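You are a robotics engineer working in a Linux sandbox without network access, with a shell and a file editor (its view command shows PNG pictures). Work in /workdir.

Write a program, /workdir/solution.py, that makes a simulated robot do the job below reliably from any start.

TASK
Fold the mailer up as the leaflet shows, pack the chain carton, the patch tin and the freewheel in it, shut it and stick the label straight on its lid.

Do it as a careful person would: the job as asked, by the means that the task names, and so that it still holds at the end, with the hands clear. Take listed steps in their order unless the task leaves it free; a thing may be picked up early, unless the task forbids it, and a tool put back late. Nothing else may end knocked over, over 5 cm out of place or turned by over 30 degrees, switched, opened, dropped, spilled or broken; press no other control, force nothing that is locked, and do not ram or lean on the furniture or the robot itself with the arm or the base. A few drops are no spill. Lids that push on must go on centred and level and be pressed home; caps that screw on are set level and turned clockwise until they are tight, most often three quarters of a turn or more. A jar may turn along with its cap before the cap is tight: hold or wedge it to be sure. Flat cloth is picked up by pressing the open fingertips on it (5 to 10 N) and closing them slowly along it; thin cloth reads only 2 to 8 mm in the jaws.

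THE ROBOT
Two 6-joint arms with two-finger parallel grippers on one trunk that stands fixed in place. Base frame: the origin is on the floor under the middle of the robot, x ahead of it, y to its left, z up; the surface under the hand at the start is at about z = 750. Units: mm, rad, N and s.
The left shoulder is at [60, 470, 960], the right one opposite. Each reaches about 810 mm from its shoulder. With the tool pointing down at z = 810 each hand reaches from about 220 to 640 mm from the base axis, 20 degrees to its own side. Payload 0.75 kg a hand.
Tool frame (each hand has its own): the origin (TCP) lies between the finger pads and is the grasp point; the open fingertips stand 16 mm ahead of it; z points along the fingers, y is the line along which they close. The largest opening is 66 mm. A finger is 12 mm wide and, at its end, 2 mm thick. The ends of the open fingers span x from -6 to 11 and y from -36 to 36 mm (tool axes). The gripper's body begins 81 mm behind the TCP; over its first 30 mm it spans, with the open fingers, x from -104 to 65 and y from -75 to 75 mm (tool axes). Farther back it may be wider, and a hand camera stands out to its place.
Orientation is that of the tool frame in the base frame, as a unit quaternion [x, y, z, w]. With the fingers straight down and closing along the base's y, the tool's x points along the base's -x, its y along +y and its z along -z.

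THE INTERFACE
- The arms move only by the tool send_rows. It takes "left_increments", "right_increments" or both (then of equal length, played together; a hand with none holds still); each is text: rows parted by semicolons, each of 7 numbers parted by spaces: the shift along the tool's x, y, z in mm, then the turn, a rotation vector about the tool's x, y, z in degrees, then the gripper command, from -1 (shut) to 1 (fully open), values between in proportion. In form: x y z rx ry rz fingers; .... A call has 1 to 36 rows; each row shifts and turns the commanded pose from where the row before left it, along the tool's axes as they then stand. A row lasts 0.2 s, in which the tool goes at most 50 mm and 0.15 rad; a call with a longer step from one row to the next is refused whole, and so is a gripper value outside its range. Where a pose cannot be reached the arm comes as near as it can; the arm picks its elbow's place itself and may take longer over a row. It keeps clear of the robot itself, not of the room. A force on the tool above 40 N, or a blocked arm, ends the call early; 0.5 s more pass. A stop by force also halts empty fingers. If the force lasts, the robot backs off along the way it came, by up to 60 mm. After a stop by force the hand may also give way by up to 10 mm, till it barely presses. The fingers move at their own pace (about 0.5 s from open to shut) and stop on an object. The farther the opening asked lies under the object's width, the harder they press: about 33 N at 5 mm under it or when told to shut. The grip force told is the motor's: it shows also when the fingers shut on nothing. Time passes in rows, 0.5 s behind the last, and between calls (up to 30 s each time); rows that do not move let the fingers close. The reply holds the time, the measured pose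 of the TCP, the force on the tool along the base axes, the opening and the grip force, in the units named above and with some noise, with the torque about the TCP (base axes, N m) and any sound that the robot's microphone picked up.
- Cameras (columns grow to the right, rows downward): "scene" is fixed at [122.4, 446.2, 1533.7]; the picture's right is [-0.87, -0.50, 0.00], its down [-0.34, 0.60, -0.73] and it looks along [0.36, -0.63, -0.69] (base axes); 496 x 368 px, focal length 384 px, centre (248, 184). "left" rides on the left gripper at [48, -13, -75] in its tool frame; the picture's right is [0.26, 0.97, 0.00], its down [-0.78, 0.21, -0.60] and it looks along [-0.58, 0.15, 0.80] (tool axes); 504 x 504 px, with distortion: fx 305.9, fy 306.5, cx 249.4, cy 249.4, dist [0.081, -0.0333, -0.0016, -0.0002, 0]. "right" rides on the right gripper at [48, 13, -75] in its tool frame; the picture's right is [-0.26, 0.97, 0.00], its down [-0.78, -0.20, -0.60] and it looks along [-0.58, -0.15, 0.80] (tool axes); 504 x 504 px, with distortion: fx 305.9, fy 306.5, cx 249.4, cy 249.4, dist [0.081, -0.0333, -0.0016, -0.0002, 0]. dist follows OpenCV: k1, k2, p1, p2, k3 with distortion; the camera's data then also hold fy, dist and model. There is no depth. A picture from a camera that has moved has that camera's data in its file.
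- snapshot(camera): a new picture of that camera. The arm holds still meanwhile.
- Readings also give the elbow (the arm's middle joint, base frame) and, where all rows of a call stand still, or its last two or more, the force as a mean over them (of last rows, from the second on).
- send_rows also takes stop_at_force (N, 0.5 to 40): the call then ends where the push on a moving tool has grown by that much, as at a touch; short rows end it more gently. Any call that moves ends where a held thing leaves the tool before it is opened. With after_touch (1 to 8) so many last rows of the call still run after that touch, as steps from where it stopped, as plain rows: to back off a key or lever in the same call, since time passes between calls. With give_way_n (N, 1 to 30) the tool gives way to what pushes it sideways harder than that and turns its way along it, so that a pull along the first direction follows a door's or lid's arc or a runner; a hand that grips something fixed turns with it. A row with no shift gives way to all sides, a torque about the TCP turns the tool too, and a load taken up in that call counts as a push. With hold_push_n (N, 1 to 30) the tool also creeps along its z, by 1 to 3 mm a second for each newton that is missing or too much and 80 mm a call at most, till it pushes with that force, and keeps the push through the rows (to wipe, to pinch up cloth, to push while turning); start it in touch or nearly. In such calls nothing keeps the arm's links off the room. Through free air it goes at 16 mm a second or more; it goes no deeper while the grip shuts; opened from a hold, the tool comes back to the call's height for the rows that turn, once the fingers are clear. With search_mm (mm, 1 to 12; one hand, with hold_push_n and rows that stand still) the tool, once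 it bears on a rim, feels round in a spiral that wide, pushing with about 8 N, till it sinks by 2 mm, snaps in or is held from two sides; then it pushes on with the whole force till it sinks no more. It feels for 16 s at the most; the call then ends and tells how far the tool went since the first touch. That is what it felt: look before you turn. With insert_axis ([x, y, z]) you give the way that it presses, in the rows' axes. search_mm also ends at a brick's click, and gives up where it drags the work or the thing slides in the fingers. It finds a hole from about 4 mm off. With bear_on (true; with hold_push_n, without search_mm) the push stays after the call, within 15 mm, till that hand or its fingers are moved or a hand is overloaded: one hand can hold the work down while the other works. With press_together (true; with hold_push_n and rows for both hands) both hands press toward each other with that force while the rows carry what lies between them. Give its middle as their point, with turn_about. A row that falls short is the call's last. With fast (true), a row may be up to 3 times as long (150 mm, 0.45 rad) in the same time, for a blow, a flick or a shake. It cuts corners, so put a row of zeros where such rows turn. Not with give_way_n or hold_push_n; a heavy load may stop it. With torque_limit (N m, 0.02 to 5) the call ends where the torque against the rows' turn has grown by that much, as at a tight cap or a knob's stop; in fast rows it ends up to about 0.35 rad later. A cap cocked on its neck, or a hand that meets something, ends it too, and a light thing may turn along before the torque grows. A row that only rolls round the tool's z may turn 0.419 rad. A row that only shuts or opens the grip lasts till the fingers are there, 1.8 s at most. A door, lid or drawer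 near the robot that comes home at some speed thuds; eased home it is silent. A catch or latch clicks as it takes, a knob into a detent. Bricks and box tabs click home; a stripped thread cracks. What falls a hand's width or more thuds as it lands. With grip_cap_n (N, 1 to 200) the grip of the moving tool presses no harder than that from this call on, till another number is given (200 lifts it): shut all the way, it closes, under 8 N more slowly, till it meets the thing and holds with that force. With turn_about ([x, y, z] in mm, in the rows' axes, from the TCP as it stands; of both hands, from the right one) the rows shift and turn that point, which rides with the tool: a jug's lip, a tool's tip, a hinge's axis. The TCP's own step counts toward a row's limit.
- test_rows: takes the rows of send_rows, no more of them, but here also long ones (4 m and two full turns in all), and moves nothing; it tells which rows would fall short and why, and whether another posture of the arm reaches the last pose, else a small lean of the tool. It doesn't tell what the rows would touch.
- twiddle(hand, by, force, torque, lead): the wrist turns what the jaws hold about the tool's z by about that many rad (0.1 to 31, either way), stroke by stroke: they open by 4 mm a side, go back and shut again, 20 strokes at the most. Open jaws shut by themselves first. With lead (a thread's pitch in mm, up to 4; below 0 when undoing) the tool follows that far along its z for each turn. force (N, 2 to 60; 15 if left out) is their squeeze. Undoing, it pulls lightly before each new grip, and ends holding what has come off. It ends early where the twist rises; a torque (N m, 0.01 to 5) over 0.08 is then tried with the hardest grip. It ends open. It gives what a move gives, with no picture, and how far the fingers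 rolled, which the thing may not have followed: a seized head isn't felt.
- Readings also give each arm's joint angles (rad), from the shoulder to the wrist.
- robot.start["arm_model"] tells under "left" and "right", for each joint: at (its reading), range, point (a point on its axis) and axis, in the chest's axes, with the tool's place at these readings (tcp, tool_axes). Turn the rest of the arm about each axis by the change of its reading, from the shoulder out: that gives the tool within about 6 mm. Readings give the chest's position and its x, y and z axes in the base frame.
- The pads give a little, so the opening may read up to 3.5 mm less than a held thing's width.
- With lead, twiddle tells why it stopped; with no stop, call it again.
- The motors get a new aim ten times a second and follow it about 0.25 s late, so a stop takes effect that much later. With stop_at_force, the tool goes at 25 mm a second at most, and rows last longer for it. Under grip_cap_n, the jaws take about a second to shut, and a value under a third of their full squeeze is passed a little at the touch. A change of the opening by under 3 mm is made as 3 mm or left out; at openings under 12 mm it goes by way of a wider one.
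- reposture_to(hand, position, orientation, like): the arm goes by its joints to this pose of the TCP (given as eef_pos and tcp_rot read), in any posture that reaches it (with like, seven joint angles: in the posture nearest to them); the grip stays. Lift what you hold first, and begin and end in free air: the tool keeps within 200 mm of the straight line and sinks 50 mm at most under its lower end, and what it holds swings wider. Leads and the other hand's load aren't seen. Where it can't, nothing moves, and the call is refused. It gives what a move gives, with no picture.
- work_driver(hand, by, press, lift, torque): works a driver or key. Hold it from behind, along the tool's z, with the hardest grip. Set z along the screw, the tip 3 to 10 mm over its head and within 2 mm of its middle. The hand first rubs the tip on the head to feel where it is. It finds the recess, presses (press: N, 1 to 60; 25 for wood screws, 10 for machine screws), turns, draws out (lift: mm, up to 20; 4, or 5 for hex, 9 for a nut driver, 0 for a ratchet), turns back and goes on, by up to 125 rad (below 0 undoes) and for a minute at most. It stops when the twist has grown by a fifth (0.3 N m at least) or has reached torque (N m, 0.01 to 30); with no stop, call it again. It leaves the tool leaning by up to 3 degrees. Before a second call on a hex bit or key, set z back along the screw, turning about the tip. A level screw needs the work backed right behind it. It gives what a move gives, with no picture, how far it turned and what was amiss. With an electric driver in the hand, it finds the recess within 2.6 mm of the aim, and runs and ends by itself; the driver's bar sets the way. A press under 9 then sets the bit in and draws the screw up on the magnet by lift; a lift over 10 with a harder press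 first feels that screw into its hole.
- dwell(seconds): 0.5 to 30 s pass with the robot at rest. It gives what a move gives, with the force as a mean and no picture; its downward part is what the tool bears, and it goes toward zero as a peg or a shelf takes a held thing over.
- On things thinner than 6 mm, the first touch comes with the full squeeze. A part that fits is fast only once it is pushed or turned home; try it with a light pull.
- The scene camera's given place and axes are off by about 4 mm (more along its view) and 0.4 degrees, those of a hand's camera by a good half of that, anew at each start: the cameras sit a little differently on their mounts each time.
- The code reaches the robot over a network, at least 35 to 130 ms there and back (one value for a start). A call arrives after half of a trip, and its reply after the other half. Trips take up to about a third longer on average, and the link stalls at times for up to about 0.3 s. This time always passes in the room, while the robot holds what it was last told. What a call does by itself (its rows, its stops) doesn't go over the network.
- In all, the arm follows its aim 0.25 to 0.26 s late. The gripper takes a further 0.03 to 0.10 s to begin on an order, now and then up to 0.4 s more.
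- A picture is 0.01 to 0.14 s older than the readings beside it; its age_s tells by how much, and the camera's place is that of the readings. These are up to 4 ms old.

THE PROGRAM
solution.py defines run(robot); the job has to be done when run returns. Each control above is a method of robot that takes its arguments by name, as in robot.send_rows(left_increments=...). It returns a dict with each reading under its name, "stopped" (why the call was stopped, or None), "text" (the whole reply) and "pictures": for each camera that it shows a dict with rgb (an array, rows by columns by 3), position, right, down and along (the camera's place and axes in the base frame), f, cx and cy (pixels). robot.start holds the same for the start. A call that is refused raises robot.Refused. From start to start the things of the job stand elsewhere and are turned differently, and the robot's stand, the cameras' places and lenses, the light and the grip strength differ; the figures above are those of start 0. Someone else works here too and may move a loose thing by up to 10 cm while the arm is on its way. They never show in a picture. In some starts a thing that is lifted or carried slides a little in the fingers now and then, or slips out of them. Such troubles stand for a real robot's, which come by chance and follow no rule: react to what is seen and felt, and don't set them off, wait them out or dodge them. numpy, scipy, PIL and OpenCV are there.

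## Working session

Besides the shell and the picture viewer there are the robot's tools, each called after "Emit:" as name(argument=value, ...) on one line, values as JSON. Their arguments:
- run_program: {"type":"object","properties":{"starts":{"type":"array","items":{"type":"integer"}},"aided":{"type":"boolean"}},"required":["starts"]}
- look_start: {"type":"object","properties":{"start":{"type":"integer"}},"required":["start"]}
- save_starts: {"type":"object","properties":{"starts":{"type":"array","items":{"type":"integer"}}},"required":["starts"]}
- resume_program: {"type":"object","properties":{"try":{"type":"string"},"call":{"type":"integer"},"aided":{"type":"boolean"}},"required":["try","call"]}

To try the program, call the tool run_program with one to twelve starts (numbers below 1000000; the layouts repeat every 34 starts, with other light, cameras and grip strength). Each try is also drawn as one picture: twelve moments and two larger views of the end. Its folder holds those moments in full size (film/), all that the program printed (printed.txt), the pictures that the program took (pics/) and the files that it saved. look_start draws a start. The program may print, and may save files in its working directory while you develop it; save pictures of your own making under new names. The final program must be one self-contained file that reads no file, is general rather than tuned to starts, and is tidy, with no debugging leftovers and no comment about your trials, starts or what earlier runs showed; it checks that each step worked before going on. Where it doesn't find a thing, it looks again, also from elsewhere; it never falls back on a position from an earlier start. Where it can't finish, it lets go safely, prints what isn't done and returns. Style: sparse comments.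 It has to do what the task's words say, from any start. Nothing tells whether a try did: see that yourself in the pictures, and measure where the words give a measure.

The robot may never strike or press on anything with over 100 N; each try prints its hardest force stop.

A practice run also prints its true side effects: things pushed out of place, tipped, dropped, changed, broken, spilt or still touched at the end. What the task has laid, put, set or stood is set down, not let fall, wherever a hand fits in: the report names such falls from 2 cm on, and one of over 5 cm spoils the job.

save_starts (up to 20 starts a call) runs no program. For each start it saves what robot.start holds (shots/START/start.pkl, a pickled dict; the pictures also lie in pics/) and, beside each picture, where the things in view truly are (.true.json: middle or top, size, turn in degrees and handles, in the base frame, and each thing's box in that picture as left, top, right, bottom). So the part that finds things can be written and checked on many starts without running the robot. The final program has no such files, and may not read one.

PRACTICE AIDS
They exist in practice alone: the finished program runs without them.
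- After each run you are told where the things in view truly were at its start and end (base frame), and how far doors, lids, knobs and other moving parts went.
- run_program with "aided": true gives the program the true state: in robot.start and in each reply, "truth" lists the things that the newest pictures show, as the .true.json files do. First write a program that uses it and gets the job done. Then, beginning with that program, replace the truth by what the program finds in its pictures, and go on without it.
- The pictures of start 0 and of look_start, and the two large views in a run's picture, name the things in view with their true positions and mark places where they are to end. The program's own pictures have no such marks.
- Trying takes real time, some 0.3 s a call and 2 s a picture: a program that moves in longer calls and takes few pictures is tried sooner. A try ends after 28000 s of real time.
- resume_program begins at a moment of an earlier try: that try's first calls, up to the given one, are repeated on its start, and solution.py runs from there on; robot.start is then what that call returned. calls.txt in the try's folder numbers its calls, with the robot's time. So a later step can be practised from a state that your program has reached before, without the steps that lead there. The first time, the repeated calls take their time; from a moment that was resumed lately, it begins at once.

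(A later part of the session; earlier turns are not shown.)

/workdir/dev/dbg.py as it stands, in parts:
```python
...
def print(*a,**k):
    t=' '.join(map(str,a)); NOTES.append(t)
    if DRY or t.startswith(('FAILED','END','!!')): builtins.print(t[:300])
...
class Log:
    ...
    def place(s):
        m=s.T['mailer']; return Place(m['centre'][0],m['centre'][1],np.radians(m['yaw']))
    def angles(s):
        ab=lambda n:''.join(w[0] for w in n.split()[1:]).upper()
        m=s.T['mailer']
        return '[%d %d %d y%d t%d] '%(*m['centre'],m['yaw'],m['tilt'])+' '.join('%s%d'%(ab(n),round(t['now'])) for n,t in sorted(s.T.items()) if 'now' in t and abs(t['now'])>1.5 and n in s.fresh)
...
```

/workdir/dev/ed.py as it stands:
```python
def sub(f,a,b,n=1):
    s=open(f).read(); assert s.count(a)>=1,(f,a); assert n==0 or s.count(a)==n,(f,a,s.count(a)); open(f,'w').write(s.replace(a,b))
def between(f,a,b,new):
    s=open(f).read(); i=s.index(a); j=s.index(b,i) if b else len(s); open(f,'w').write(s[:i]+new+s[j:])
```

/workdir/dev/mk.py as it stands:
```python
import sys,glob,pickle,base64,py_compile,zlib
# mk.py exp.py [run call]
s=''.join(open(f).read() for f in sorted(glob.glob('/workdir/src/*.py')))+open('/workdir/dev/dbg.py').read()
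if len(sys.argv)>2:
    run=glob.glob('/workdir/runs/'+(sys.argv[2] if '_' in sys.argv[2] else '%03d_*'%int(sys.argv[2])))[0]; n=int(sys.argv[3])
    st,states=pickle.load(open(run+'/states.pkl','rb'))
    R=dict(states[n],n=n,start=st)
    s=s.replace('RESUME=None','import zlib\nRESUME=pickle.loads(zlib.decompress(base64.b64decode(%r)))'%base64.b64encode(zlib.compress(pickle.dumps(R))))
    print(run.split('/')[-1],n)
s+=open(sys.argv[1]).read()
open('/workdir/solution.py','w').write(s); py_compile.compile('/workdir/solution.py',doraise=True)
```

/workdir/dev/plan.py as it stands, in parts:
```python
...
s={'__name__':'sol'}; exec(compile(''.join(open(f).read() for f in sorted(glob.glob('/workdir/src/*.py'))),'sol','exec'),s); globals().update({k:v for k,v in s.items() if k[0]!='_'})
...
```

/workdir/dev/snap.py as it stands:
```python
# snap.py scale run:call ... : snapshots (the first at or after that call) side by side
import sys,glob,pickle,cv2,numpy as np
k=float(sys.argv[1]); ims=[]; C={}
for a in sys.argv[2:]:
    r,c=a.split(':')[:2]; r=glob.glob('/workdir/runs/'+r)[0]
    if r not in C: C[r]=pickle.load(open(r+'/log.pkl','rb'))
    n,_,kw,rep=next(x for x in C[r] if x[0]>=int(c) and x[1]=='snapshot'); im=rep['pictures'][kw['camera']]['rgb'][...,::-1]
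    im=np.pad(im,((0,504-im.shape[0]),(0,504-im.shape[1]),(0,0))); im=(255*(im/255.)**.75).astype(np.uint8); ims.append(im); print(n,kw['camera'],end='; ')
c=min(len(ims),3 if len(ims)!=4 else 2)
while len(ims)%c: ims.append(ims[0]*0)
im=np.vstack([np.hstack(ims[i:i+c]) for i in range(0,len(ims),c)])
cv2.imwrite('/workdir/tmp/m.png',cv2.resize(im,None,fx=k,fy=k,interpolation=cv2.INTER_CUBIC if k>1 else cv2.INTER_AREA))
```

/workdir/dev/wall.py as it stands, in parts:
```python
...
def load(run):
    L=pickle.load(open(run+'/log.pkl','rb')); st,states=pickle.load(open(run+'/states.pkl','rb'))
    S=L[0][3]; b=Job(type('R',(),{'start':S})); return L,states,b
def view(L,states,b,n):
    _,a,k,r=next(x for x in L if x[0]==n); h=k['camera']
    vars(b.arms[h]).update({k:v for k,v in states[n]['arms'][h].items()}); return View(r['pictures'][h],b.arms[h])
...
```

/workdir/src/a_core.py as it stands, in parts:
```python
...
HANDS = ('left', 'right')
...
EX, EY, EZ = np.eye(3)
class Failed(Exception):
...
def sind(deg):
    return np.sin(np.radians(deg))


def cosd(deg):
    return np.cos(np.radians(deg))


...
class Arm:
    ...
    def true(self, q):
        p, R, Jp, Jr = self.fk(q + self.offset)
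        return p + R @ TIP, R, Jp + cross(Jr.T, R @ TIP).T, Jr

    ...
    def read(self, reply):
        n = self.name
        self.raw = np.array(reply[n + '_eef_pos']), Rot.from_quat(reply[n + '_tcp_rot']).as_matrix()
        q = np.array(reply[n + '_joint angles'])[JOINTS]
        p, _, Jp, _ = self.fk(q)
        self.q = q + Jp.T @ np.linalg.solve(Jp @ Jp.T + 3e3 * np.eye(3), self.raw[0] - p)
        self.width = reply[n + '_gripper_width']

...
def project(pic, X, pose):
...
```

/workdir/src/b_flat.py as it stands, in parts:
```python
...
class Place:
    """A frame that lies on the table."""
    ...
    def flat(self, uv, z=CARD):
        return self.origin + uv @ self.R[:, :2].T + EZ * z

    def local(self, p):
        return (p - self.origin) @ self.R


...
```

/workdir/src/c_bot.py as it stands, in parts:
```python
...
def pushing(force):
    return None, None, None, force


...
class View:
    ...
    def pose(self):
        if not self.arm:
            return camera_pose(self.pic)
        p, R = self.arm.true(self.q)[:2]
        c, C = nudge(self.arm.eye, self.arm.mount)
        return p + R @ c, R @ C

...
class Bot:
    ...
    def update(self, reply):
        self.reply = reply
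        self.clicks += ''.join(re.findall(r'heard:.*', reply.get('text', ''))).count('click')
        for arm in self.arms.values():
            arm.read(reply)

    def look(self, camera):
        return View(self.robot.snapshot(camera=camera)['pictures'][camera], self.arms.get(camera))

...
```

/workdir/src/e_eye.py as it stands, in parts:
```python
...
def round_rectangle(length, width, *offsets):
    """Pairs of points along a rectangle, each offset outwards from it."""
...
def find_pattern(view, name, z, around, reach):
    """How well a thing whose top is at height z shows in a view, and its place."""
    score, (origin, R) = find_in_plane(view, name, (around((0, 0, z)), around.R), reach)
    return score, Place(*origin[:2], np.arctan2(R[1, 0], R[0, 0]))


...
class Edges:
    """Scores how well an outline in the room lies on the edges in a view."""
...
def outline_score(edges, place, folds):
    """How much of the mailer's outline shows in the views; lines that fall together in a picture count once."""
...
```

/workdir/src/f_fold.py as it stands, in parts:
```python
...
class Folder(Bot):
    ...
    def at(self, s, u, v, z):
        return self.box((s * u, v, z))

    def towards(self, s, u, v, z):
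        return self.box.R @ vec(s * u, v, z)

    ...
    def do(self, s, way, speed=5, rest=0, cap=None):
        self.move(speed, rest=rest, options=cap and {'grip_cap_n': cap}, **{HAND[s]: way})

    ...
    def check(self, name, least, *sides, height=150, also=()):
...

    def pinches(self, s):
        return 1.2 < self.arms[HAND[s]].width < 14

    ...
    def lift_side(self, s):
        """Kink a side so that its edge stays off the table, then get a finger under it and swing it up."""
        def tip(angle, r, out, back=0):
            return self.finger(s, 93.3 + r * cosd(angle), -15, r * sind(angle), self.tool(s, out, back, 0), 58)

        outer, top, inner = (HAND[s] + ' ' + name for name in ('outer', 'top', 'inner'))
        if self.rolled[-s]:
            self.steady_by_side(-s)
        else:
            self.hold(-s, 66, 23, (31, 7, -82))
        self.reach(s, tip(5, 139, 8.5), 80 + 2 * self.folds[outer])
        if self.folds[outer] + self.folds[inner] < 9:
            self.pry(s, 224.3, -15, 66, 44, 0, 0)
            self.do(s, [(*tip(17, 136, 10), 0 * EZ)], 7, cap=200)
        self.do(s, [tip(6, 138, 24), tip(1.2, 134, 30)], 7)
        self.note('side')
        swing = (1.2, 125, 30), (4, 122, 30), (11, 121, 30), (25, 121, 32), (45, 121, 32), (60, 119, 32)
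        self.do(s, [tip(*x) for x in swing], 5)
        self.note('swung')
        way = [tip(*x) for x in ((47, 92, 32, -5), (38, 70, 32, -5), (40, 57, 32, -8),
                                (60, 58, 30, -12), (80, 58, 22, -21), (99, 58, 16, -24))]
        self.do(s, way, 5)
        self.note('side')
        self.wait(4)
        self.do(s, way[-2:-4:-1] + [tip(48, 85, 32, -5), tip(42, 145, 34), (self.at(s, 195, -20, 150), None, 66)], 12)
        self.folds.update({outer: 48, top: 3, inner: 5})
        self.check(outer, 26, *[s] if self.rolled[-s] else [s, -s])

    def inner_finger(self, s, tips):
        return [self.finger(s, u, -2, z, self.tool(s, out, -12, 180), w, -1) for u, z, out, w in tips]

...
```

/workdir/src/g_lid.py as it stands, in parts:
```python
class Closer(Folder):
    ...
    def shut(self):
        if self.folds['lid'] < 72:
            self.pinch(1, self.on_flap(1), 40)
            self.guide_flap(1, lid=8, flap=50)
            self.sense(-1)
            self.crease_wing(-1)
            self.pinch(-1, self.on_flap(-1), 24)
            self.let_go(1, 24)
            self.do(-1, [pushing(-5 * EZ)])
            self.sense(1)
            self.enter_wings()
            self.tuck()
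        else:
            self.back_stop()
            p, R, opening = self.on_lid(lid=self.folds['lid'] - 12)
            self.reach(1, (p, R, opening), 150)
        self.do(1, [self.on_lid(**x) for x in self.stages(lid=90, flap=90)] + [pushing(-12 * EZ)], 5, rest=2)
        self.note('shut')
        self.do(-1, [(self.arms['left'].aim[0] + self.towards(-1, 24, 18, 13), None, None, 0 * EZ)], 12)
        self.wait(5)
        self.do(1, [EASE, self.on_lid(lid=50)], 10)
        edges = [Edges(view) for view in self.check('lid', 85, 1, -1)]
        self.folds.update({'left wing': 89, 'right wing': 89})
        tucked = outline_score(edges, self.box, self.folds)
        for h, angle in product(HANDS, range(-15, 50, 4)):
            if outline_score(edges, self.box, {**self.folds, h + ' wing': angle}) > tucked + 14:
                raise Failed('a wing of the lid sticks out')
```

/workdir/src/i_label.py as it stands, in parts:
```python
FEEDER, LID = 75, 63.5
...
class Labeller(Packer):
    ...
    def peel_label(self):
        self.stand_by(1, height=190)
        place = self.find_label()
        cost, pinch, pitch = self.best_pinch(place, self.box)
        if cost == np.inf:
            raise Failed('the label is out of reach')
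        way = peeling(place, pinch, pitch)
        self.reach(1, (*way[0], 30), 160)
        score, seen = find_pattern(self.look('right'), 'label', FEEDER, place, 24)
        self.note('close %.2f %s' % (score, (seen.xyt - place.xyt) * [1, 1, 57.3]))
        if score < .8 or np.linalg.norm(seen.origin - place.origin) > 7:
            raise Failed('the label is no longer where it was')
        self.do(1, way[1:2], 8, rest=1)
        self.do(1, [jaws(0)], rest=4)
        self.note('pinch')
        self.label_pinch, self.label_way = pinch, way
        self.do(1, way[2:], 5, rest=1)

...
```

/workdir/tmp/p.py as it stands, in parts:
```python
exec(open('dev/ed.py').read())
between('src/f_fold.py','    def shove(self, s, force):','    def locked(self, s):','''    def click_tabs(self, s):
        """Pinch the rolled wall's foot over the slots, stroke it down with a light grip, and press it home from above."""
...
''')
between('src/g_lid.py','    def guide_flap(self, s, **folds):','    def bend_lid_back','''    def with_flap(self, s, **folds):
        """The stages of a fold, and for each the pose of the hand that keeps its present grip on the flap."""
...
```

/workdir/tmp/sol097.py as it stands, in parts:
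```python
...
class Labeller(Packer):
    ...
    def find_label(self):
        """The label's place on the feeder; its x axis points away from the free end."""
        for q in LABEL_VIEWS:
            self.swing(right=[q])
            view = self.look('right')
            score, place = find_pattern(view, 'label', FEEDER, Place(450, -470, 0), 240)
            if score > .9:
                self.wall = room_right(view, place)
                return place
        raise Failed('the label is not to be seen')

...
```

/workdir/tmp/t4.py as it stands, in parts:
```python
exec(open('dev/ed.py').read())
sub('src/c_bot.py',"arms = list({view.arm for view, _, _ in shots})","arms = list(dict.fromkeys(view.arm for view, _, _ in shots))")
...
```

View /workdir/tmp/m.png

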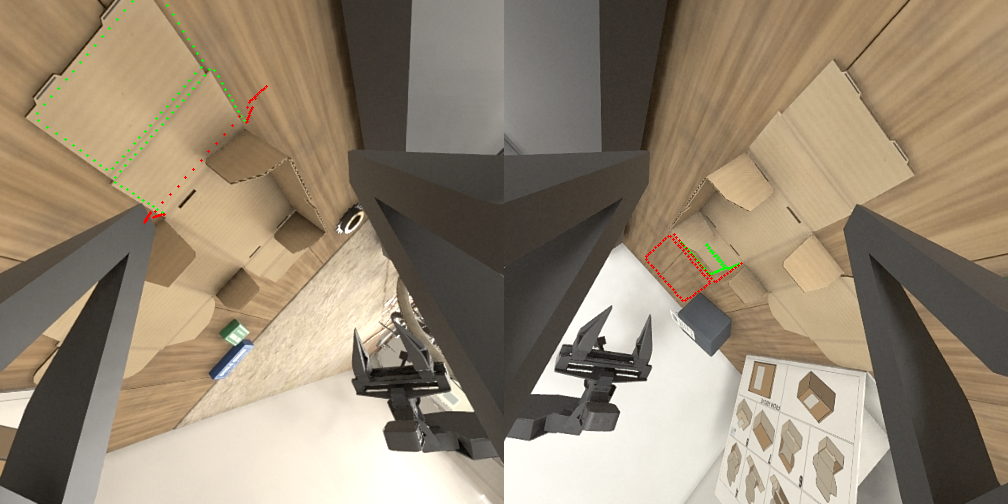

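```bash
cd /workdir && cat > dev/flatchk.py <<'E'
import sys; exec(open('/workdir/dev/wall.py').read().split("if __name__")[0])
import copy,re
for run in sorted(sum((glob.glob('/workdir/runs/'+g) for g in sys.argv[1:]),[])):
    L,states,b=load(run); o=run[-3:]+':'
    for sn in states[max(states)]['V']['senses']:
        for h in HANDS:
            f=sn[3]
            if f[h+' outer']==48 and f[h+' top']==3 and f[h+' inner']==5 and not (h=='right' and f['back']) and sn[0]+1 in states:
                N=[x[0] for x in L if x[1]=='snapshot' and x[0]<=sn[0] and x[2]['camera']!='scene'][-sn[1]:]
                m=states[sn[0]+1]['mem']; box=Place(*m['box'][1]); folds=m['folds']
                E=[Edges(view(L,states,b,k)) for k in N]
                o+=' %s%d(v%d,%d) %+d'%(h[0],sn[0],sn[1],folds[h+' outer'],outline_score(E,box,{**folds,h+' outer':0,h+' top':0,h+' inner':0})-outline_score(E,box,folds))
    print(o)
E
python dev/flatchk.py '121_*' '123_*' | cut -c1-100 | paste - - ; cat > dev/lab2.py <<'E'
import sys,glob,pickle,re,numpy as np
for run in sorted(sum((glob.glob('/workdir/runs/'+g) for g in sys.argv[1:]),[])):
    T=open(run+'/notes.txt').read(); 
    c=re.findall(r'(?m)^(\d+) close ([\d.]+) \[([^\]]*)\] r',T)
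    if not c: continue
    st,S=pickle.load(open(run+'/states.pkl','rb')); s=S[int(c[0][0])]; home=s['mem']['label_home'][1]; t=s['T']['label']; d=s['V']['d']
    R=np.array([[np.cos(home[2]),np.sin(home[2])],[-np.sin(home[2]),np.cos(home[2])]])
    off=np.array(c[0][2].split(),float)
    held=re.search(r'(?m)^(\d+) held',T); 
    print(run[-3:],'far-true',(R@(home[:2]-t['centre'][:2])).round(1),'close-far',(R@off[:2]).round(1),'d',d[:2].round(1),re.findall(r'slant=(-?\d+)\), (\d+)',T)[-1])
E
python dev/lab2.py '121_*' '123_*'
```

```text
204: r230(v2,49) -31 l289(v1,53) -58	213: r217(v2,51) -50 l279(v2,55) -36
215: r251(v2,51) -58 l310(v1,56) -37	216: r232(v2,42) -45 l294(v2,54) -52
217: r211(v2,48) -37 l273(v2,54) -74	218: r215(v2,51) -50 l274(v1,55) -48
219: r207(v2,52) -55 l285(v1,55) -46	220:
221: r218(v2,51) -48 l280(v2,56) -47	232: r220(v4,31) -65 r247(v4,32) -72 r281(v4,34) -72 l344(v1,53) -50
236: r256(v2,36) -70 l338(v2,55) -76	237: r216(v2,51) -64 l300(v2,54) -44
254: r207(v2,50) -41 l270(v2,54) -64	256: r220(v4,36) -87 l301(v2,56) -69
257: r207(v2,49) -31 l288(v2,54) -78	258: r254(v4,36) -80 l316(v2,54) -70
259: r261(v2,53) -49 l326(v2,55) -63	260: r220(v2,42) -39 l282(v2,54) -63
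261: r243(v2,51) -65	262: r212(v2,50) -32 l274(v2,54) -45
263: r220(v2,51) -62 l301(v2,53) -56	264: r218(v2,49) -49
265: r215(v2,42) +32	266: r216(v2,52) -41
204 far-true [2.7 3.7] close-far [0. 0.] d [-1.5  3.9] ('20', '35')
213 far-true [0.3 5. ] close-far [-0.1 -0.9] d [0.1 1.4] ('10', '35')
215 far-true [4.4 0.8] close-far [-0.  -0.8] d [-2.3  3.5] ('-10', '60')
216 far-true [ 5.3 -4.9] close-far [ 0.5 -0.2] d [ 2.1 -0.1] ('-30', '55')
217 far-true [4.9 1.9] close-far [-0.1  0.7] d [2.4 2.2] ('-20', '60')
218 far-true [-2.1 -1.9] close-far [-0.4  0.6] d [ 1.1 -1.8] ('-20', '35')
219 far-true [  0.7 -11.2] close-far [1.3 0.1] d [ 1.3 -3.7] ('0', '35')
221 far-true [ 0.9 -1.5] close-far [-0.5  0.5] d [ 1.6 -1.2] ('10', '35')
232 far-true [ 6.2 -3.3] close-far [-0.2  0.1] d [7.7 0.9] ('-40', '40')
236 far-true [5.6 1.6] close-far [ 0.6 -0.6] d [1.2 1.7] ('20', '40')
237 far-true [ 1.7 -2.1] close-far [-0.2 -0.9] d [-0.  -1.1] ('0', '35')
254 far-true [ 3.4 -3.2] close-far [ 0.  -0.9] d [1.9 0.7] ('-10', '46')
256 far-true [6.1 1.2] close-far [-0.5 -1.5] d [-3.8  3.4] ('-30', '40')
257 far-true [3.2 4.4] close-far [0. 0.] d [4.3 3.9] ('-10', '34')
258 far-true [3.3 7.3] close-far [-0.4  0.6] d [2.1 4.9] ('0', '34')
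259 far-true [-1.3 -1.8] close-far [-0.2 -0.1] d [2.  0.1] ('0', '34')
260 far-true [ 7.3 -0.3] close-far [0. 0.] d [7.4 3.2] ('-40', '37')
262 far-true [-8.7 -1. ] close-far [ 0.3 -0.4] d [-1.9 -3.4] ('-30', '40')
263 far-true [-4.8 -5.5] close-far [-0.3 -1.4] d [-5.  -2.5] ('20', '34')
```

```bash
cd /workdir && sed -i 's/c\[0\]\[0\]/c[-1][0]/; s/c\[0\]\[2\]/c[-1][2]/' dev/lab2.py && cat >> dev/lab2.py <<'E'
E
python dev/lab2.py '121_*' '123_*' | cut -c1-75 | sed -E 's/ +/ /g; s/ d \[.*//' | paste - - ; python dev/snap.py .8 123_start257:476 123_start257:479 2>&1 | tail -1; grep -n "47[4-9]" runs/123_start257/calls.txt | tr '\n' ' '
```

```text
204 far-true [2.7 3.7] close-far [ 0. -0.7]	213 far-true [1.9 2.5] close-far [-1.4 -0. ]
215 far-true [5.9 2. ] close-far [-0.1 -0.9]	216 far-true [ 5.8 -3.4] close-far [-6. 2.3]
217 far-true [6.2 0.4] close-far [ 0.7 -1.7]	218 far-true [-4.5 -3.4] close-far [-3.7 4.6]
219 far-true [ -1.9 -10.7] close-far [-3. 0.7]	221 far-true [ 1.7 -2.1] close-far [ 0. -0.7]
232 far-true [ 4.7 -2.3] close-far [-0.7 1.6]	236 far-true [4.1 3.1] close-far [-2.1 -1.6]
237 far-true [ 1.1 -1.3] close-far [-2.3 -1.6]	254 far-true [ 3.5 -2.5] close-far [-2.3 -0.7]
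256 far-true [5.2 2.2] close-far [-0.7 -3. ]	257 far-true [3.5 6.5] close-far [ 8.1 -4. ]
258 far-true [3.2 9.4] close-far [ 0.8 -3. ]	259 far-true [ 0.1 -1.2] close-far [ 0.6 -1.6]
260 far-true [8. 0.5] close-far [ 0. -4.4]	262 far-true [-9.6 -1.8] close-far [-0.7 0.7]
263 far-true [-7.3 -4.2] close-far [-4.4 -0.9]	
476 right; 479 right; 175:175 477.9 s send_rows 474:474 1228.4 s send_rows 475:475 1234.8 s send_rows 476:476 1234.9 s snapshot 477:477 1245.1 s send_rows 478:478 1249.7 s send_rows 479:479 1249.8 s snapshot 
```

```bash
cd /workdir && cat > tmp/lv.py <<'E'
import sys; exec(open('/workdir/dev/wall.py').read().split("if __name__")[0])
L,states,b=load('/workdir/runs/123_start257'); ims=[]; home=Place(*states[479]['mem']['label_home'][1])
for n in (476,479):
    v=view(L,states,b,n); im=np.clip(v.pic['rgb'],0,255).astype(np.uint8)[...,::-1].copy()
    sc,seen=find_pattern(v,'label',FEEDER,home,24); print(sc,seen.xyt-home.xyt,v.pose[0],home.local(v.pose[0]))
    for pl,c in ((home,(0,0,255)),(seen,(0,255,0))):
        for p in project(v.pic,pl.flat(round_rectangle(85,60,(0,0))[:,0],FEEDER),v.pose): cv2.circle(im,tuple(int(x) for x in p),1,c,-1)
    ims.append(im)
    print([ (z,round(find_pattern(v,'label',z,home,24)[0],2),home.local(find_pattern(v,'label',z,home,24)[1].origin)[:2].round(1)) for z in (66,69,72,75,78,81,84)])
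cv2.imwrite('/workdir/tmp/m.png',np.hstack(ims))
E
python tmp/lv.py
```

```text
1.9713633 [0. 0. 0.] [ 408.20126269 -397.94153907 1164.32643215] [-109.37578119   53.90815513  414.32643215]
[(66, np.float32(1.79), array([ 3. , -1.4])), (69, np.float32(1.9), array([ 2.3, -0.7])), (72, np.float32(1.95), array([ 1.6, -0.7])), (75, np.float32(1.97), array([0., 0.])), (78, np.float32(1.97), array([-0.7,  0.7])), (81, np.float32(1.97), array([-1.6,  1.4])), (84, np.float32(1.97), array([-2.3,  1.6]))]
1.3348107 [ 6.77317352 -6.72711828  0.        ] [ 392.58904535 -376.4585652   905.75523657] [-131.89884069   67.97838211  155.75523657]
[(66, np.float32(1.27), array([12.7, -7.8])), (69, np.float32(1.32), array([ 9.7, -5.5])), (72, np.float32(1.33), array([ 4.4, -3.9])), (75, np.float32(1.33), array([ 8.8, -3.7])), (78, np.float32(1.59), array([ 0.7, -1.6])), (81, np.float32(1.61), array([-4.4,  0.7])), (84, np.float32(1.37), array([-9.,  3.]))]
```

View /workdir/tmp/m.png

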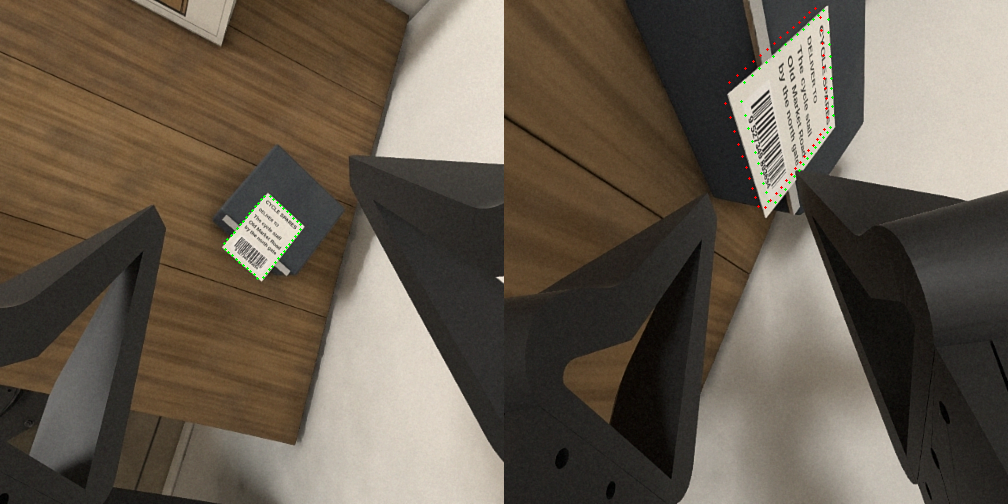

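```bash
cd /workdir && cp -r src src_123 && cat > tmp/t5.py <<'E'
exec(open('dev/ed.py').read())
f='src/i_label.py'
sub(f,"""        score, seen = find_pattern(self.look('right'), 'label', FEEDER, place, 24)
""","""        view = self.look('right')
        found = [find_pattern(view, 'label', FEEDER + z, place, 24) for z in range(-8, 9, 2)]
        score, seen = max(found, key=lambda f: f[0] - np.linalg.norm(f[1].origin - place.origin) / 25)
""")
sub(f,"np.linalg.norm(seen.origin - place.origin) > 7","np.linalg.norm(seen.origin - place.origin) > 8")
f='src/f_fold.py'
sub(f,"""        self.check(outer, 26, *[s] if self.rolled[-s] else [s, -s])
""","""        views = self.check(outer, 26, *[s] if self.rolled[-s] else [s, -s])
        flat = {**self.folds, outer: 0, top: 0, inner: 0}
        if self.advantage(views, flat) > 0:
            self.folds = flat
            raise Failed('the side still lies flat')
""")
sub(f,"""    def pinches(self, s):""","""    def advantage(self, views, folds):
        \"\"\"How much better other folds fit the views than those that were found.\"\"\"
        edges = [Edges(view) for view in views]
        return outline_score(edges, self.box, folds) - outline_score(edges, self.box, self.folds)

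    def pinches(self, s):""")
f='src/g_lid.py'
between(f,"        edges = [Edges(view) for view in self.check('lid'","                raise Failed('a wing","""        views = self.check('lid', 85, 1, -1)
        self.folds.update({'left wing': 89, 'right wing': 89})
        for h, angle in product(HANDS, range(-15, 50, 4)):
            if self.advantage(views, {**self.folds, h + ' wing': angle}) > 14:
""")
E
python tmp/t5.py; cat > dev/e68.py <<'E'
QUIET=()
@guarded
def run(b,robot,V):
    s=1; arm=b.arms['right']; F=10
    def tip():
        p,R=arm.pose; across=R[:,1]*np.sign(R[:,1]@b.towards(s,-1,0,0)); return b.box.local(p+across*28)*[s,1,1]
    def to(u,z,f,sp=4):
        b.do(s,[(*b.inner_finger(s,[(u,z,12,56)])[0],b.towards(s,-f,0,0))],sp,rest=1); b.look('scene')
        builtins.print('aim',u,z,'tip',tip(),np.round(np.array(b.reply['right_force'])@b.box.R),re.sub(r' [LF]\w+| R[BF]E\w+','',robot.angles()))
    b.do(-1,[pushing(-22*EZ)],rest=2)
    to(96,72,0); to(95,56,0); to(93,56,6)
    u=round(tip()[0],1)
    for z in np.arange(56,80,2.5): to(u,z,F)
E
python dev/mk.py dev/e68.py 123_start264 240
```

```text
123_start264 240
```

Emit:
resume_program(try="123_start264", call=240, aided=true)

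```text
start 264: the program ran to its end; ended at 697 s after 27 calls; force stops 0; side effects: spares box left back ear is still touched; spares box right inner is still touched; picture: runs/124_start264/film.png
truly, at the start (base frame, mm): mailer middle [243.0, -110.0, 751.0], turned -75.0 degrees; chain carton middle [473.0, 103.0, 759.0], turned -89.0 degrees; mailer inside top [247.0, -109.0, 753.0], turned -75.0 degrees; patch tin middle [556.0, 261.0, 758.0], turned 48.0 degrees; freewheel middle [275.0, 197.0, 758.0], turned -154.0 degrees; label middle [509.0, -356.0, 825.0], turned -112.0 degrees; mailer right back ear middle [356.0, -199.0, 751.0], turned to 0.0 degrees (shut 90.0, open 0.0); mailer right lid wing middle [439.0, -168.0, 751.0], turned to 0.0 degrees (shut 90.0, open 0.0); mailer right outer wall middle [275.0, -231.0, 751.0], turned to -0.0 degrees (shut 90.0, open 0.0); mailer right wall top middle [283.0, -265.0, 751.0], turned to 0.0 degrees (shut 90.0, open 0.0); mailer back wall middle [328.0, -88.0, 751.0], turned to -0.0 degrees (shut 90.0, open 0.0); mailer right inner wall middle [292.0, -298.0, 751.0], turned to 0.0 degrees (shut 90.0, open 0.0); mailer lid middle [412.0, -66.0, 751.0], turned to -0.0 degrees (shut 90.0, open 0.0); mailer left back ear middle [298.0, 23.0, 751.0], turned to 0.0 degrees (shut 90.0, open 0.0); mailer left inner wall middle [194.0, 78.0, 751.0], turned to 0.0 degrees (shut 90.0, open 0.0); mailer left wall top middle [203.0, 45.0, 751.0], turned to 0.0 degrees (shut 90.0, open 0.0)
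truly, at the end (base frame, mm): mailer middle [345.0, -25.0, 755.0], turned -90.0 degrees; chain carton middle [354.0, 290.0, 759.0], turned 180.0 degrees; mailer inside top [349.0, -25.0, 756.0], turned -90.0 degrees; patch tin middle [556.0, 261.0, 758.0], turned 48.0 degrees; freewheel middle [469.0, 279.0, 758.0], turned -124.0 degrees; label middle [509.0, -356.0, 825.0], turned -112.0 degrees; mailer left back ear middle [380.0, 64.0, 784.0], turned to 94.6 degrees (shut 90.0, open 0.0); mailer right wall top middle [345.0, -114.0, 825.0], turned to 3.7 degrees (shut 90.0, open 0.0); mailer right inner wall middle [345.0, -103.0, 857.0], turned to 12.8 degrees (shut 90.0, open 0.0); mailer left front ear middle [311.0, 66.0, 784.0], turned to 90.0 degrees (shut 90.0, open 0.0); mailer right outer wall middle [345.0, -116.0, 790.0], turned to 91.4 degrees (shut 90.0, open 0.0); mailer left outer wall middle [345.0, 100.0, 751.0], turned to 2.1 degrees (shut 90.0, open 0.0); mailer right front ear middle [310.0, -107.0, 790.0], turned to 105.1 degrees (shut 90.0, open 0.0); mailer right back ear middle [381.0, -108.0, 790.0], turned to 101.9 degrees (shut 90.0, open 0.0); mailer left wall top middle [345.0, 135.0, 752.0], turned to -0.1 degrees (shut 90.0, open 0.0); mailer right lid wing middle [415.0, -126.0, 876.0], turned to 0.4 degrees (shut 90.0, open 0.0)
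truly, parts that move: mailer right back ear turns from 90 (shut) to 0 (open) degrees: 0 at the start, -0.1 to 172 on the way, 101.9 at the end; mailer right lid wing turns from 90 (shut) to 0 (open) degrees: 0 at the start, 0 to 0.5 on the way, 0.4 at the end; mailer right outer wall turns from 90 (shut) to 0 (open) degrees: -0 at the start, -0 to 93.8 on the way, 91.4 at the end; mailer right wall top turns from 90 (shut) to 0 (open) degrees: 0 at the start, -0.9 to 14.7 on the way, 3.7 at the end; mailer back wall turns from 90 (shut) to 0 (open) degrees: -0 at the start, -0.1 to 88.2 on the way, 82.6 at the end; mailer right inner wall turns from 90 (shut) to 0 (open) degrees: 0 at the start, 0 to 31 on the way, 12.8 at the end; mailer lid turns from 90 (shut) to 0 (open) degrees: -0 at the start, -0.2 to -0 on the way, -0.2 at the end; mailer left back ear turns from 90 (shut) to 0 (open) degrees: 0 at the start, -0.1 to 172 on the way, 94.6 at the end
aim 96 72 tip [98.5 -1.6 72.8] [-1.  2.  5.] [347 -34 752 y-86 t0] RIW15 ROW86 RWT3
aim 95 56 tip [92.   0.5 72.3] [ 6. -6. 24.] [348 -34 751 y-86 t0] RIW13 ROW91 RWT3
aim 93 56 tip [88.   2.2 72.4] [ 18. -12.  18.] [349 -32 751 y-86 t0] RIW13 ROW91 RWT11
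aim 88.0 56.0 tip [80.6  3.4 72.2] [18. -9. 18.] [351 -28 751 y-86 t0] RIW13 ROW94 RWT13
aim 88.0 58.5 tip [80.5  3.3 72.2] [10.  0.  4.] [351 -28 751 y-86 t0] RIW13 ROW94 RWT13
aim 88.0 61.0 tip [80.9  2.5 72.1] [ 8. -0.  1.] [350 -27 751 y-87 t0] RIW13 ROW94 RWT10
aim 88.0 63.5 tip [80.4  0.8 72.3] [ 8. -0. -1.] [349 -27 751 y-87 t0] RIW13 ROW93 RWT9
aim 88.0 66.0 tip [80.2 -2.1 72.2] [ 6. -1. -4.] [348 -26 751 y-88 t0] RIW13 ROW93 RWT8
aim 88.0 68.5 tip [80.4 -3.6 72.5] [ 5. -1. -4.] [347 -26 752 y-89 t0] RIW13 ROW92 RWT7
aim 88.0 71.0 tip [80.5 -4.  74.1] [ 3. -0. -6.] [347 -25 752 y-89 t1] RIW13 ROW92 RWT6
aim 88.0 73.5 tip [80.2 -4.8 75.6] [ 3.  0. -7.] [346 -25 753 y-89 t1] RIW13 ROW92 RWT5
aim 88.0 76.0 tip [79.5 -6.3 77.4] [ 3. -0. -7.] [346 -25 754 y-90 t2] RIW13 ROW92 RWT4
aim 88.0 78.5 tip [79.1 -7.5 79.5] [ 3. -1. -8.] [345 -25 755 y-90 t2] RIW13 ROW91 RWT4
END 267 697.0 [345 -25 755 y-90 t2] LBE95 LFE90 LOW2 RBE102 RFE105 RIW13 ROW91 RWT4
```

```bash
cd /workdir && cat > dev/e68.py <<'E'
QUIET=('curl',)
Z0,DZ,DU=75,0,0
@guarded
def run(b,robot,V):
    s=1; arm=b.arms['right']; true=b.box
    b.box=Place(*b.at(s,DU,0,0)[:2],b.box.xyt[2]); b.box.origin=b.box.origin+DZ*EZ
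    def tip():
        p,R=arm.pose; across=R[:,1]*np.sign(R[:,1]@b.towards(s,-1,0,0)); return true.local(p+across*28)*[s,1,1]
    def say(t):
        b.look('scene'); builtins.print(t,tip(),np.round(np.array(b.reply['right_force'])@b.box.R),re.sub(r' [LF]\w+| R[BF]E\w+','',robot.angles()))
    b.do(-1,[pushing(-22*EZ)],rest=2)
    b.do(s,b.inner_finger(s,[(103,84,12,56),(103,Z0,12,56)]),4,rest=1); say('low')
    r=Z0-64.3
    for A in ((-15,),(15,),(35,),(55,),(75,95)):
        poses=b.inner_finger(s,[(88-r*sind(a),64.3+r*cosd(a),12,56) for a in A])
        b.do(s,[(*pose,b.towards(s,-cosd(a),0,-sind(a))*7) for pose,a in zip(poses,A)],3); say(A)
E
python dev/mk.py dev/e68.py 123_start264 240
```

```text
123_start264 240
```

Emit:
resume_program(try="123_start264", call=240, aided=true)

```text
start 264: the program ran to its end; ended at 690 s after 13 calls; force stops 0; side effects: spares box left back ear is still touched; spares box right roll is still touched; spares box right inner is still touched; picture: runs/125_start264/film.png
truly, at the start (base frame, mm): mailer middle [243.0, -110.0, 751.0], turned -75.0 degrees; chain carton middle [473.0, 103.0, 759.0], turned -89.0 degrees; mailer inside top [247.0, -109.0, 753.0], turned -75.0 degrees; patch tin middle [556.0, 261.0, 758.0], turned 48.0 degrees; freewheel middle [275.0, 197.0, 758.0], turned -154.0 degrees; label middle [509.0, -356.0, 825.0], turned -112.0 degrees; mailer right back ear middle [356.0, -199.0, 751.0], turned to 0.0 degrees (shut 90.0, open 0.0); mailer right lid wing middle [439.0, -168.0, 751.0], turned to 0.0 degrees (shut 90.0, open 0.0); mailer right outer wall middle [275.0, -231.0, 751.0], turned to -0.0 degrees (shut 90.0, open 0.0); mailer right wall top middle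 [283.0, -265.0, 751.0], turned to 0.0 degrees (shut 90.0, open 0.0); mailer back wall middle [328.0, -88.0, 751.0], turned to -0.0 degrees (shut 90.0, open 0.0); mailer right inner wall middle [292.0, -298.0, 751.0], turned to 0.0 degrees (shut 90.0, open 0.0); mailer lid middle [412.0, -66.0, 751.0], turned to -0.0 degrees (shut 90.0, open 0.0); mailer left back ear middle [298.0, 23.0, 751.0], turned to 0.0 degrees (shut 90.0, open 0.0); mailer left inner wall middle [194.0, 78.0, 751.0], turned to 0.0 degrees (shut 90.0, open 0.0); mailer left wall top middle [203.0, 45.0, 751.0], turned to 0.0 degrees (shut 90.0, open 0.0)
truly, at the end (base frame, mm): mailer middle [348.0, -27.0, 751.0], turned -88.0 degrees; chain carton middle [354.0, 290.0, 759.0], turned 180.0 degrees; mailer inside top [352.0, -27.0, 753.0], turned -88.0 degrees; patch tin middle [556.0, 261.0, 758.0], turned 48.0 degrees; freewheel middle [469.0, 279.0, 758.0], turned -124.0 degrees; label middle [509.0, -356.0, 825.0], turned -112.0 degrees; mailer left back ear middle [380.0, 63.0, 784.0], turned to 92.0 degrees (shut 90.0, open 0.0); mailer right wall top middle [351.0, -115.0, 818.0], turned to 16.1 degrees (shut 90.0, open 0.0); mailer left front ear middle [310.0, 62.0, 784.0], turned to 90.0 degrees (shut 90.0, open 0.0); mailer right inner wall middle [351.0, -98.0, 847.0], turned to 13.2 degrees (shut 90.0, open 0.0); mailer right outer wall middle [351.0, -118.0, 783.0], turned to 93.3 degrees (shut 90.0, open 0.0); mailer left outer wall middle [343.0, 98.0, 752.0], turned to 0.8 degrees (shut 90.0, open 0.0); mailer right front ear middle [307.0, -99.0, 783.0], turned to 140.6 degrees (shut 90.0, open 0.0); mailer right back ear middle [391.0, -100.0, 784.0], turned to 127.1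 degrees (shut 90.0, open 0.0); mailer left wall top middle [342.0, 133.0, 752.0], turned to -0.1 degrees (shut 90.0, open 0.0); mailer right lid wing middle [422.0, -129.0, 869.0], turned to 0.4 degrees (shut 90.0, open 0.0)
truly, parts that move: mailer right back ear turns from 90 (shut) to 0 (open) degrees: 0 at the start, 0 to 127.1 on the way, 127.1 at the end; mailer right lid wing turns from 90 (shut) to 0 (open) degrees: 0 at the start, 0 to 0.4 on the way, 0.4 at the end; mailer right outer wall turns from 90 (shut) to 0 (open) degrees: -0 at the start, -0 to 93.3 on the way, 93.3 at the end; mailer right wall top turns from 90 (shut) to 0 (open) degrees: 0 at the start, 0 to 16.1 on the way, 16.1 at the end; mailer back wall turns from 90 (shut) to 0 (open) degrees: -0 at the start, -0 to -0 on the way, -0 at the end; mailer right inner wall turns from 90 (shut) to 0 (open) degrees: 0 at the start, 0 to 16.1 on the way, 13.2 at the end; mailer lid turns from 90 (shut) to 0 (open) degrees: -0 at the start, -0 to -0 on the way, -0 at the end; mailer left back ear turns from 90 (shut) to 0 (open) degrees: 0 at the start, 0 to 92 on the way, 92 at the end
low [105.3  -2.4  76.4] [-2.  1.  4.] [346 -34 753 y-87 t1] RIW15 ROW81 RWT3
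(-15,) [89.1 -4.  78. ] [12. -7.  2.] [346 -34 754 y-87 t2] RIW13 ROW91 RWT6
(15,) [85.5 -4.5 75.2] [14. -7.  3.] [346 -30 753 y-88 t1] RIW13 ROW91 RWT8
(35,) [84.  -4.  72.6] [17. -8.  8.] [346 -28 751 y-88 t0] RIW13 ROW91 RWT11
(55,) [82.6 -3.  72.6] [ 17. -10.  13.] [347 -28 751 y-88 t0] RIW13 ROW91 RWT14
(75, 95) [79.7 -1.5 72.5] [ 13. -11.  22.] [348 -27 751 y-88 t0] RIW13 ROW93 RWT16
END 253 690.0 [348 -27 751 y-88 t0] LBE92 LFE90 RBE127 RIW13 ROW93 RWT16
```

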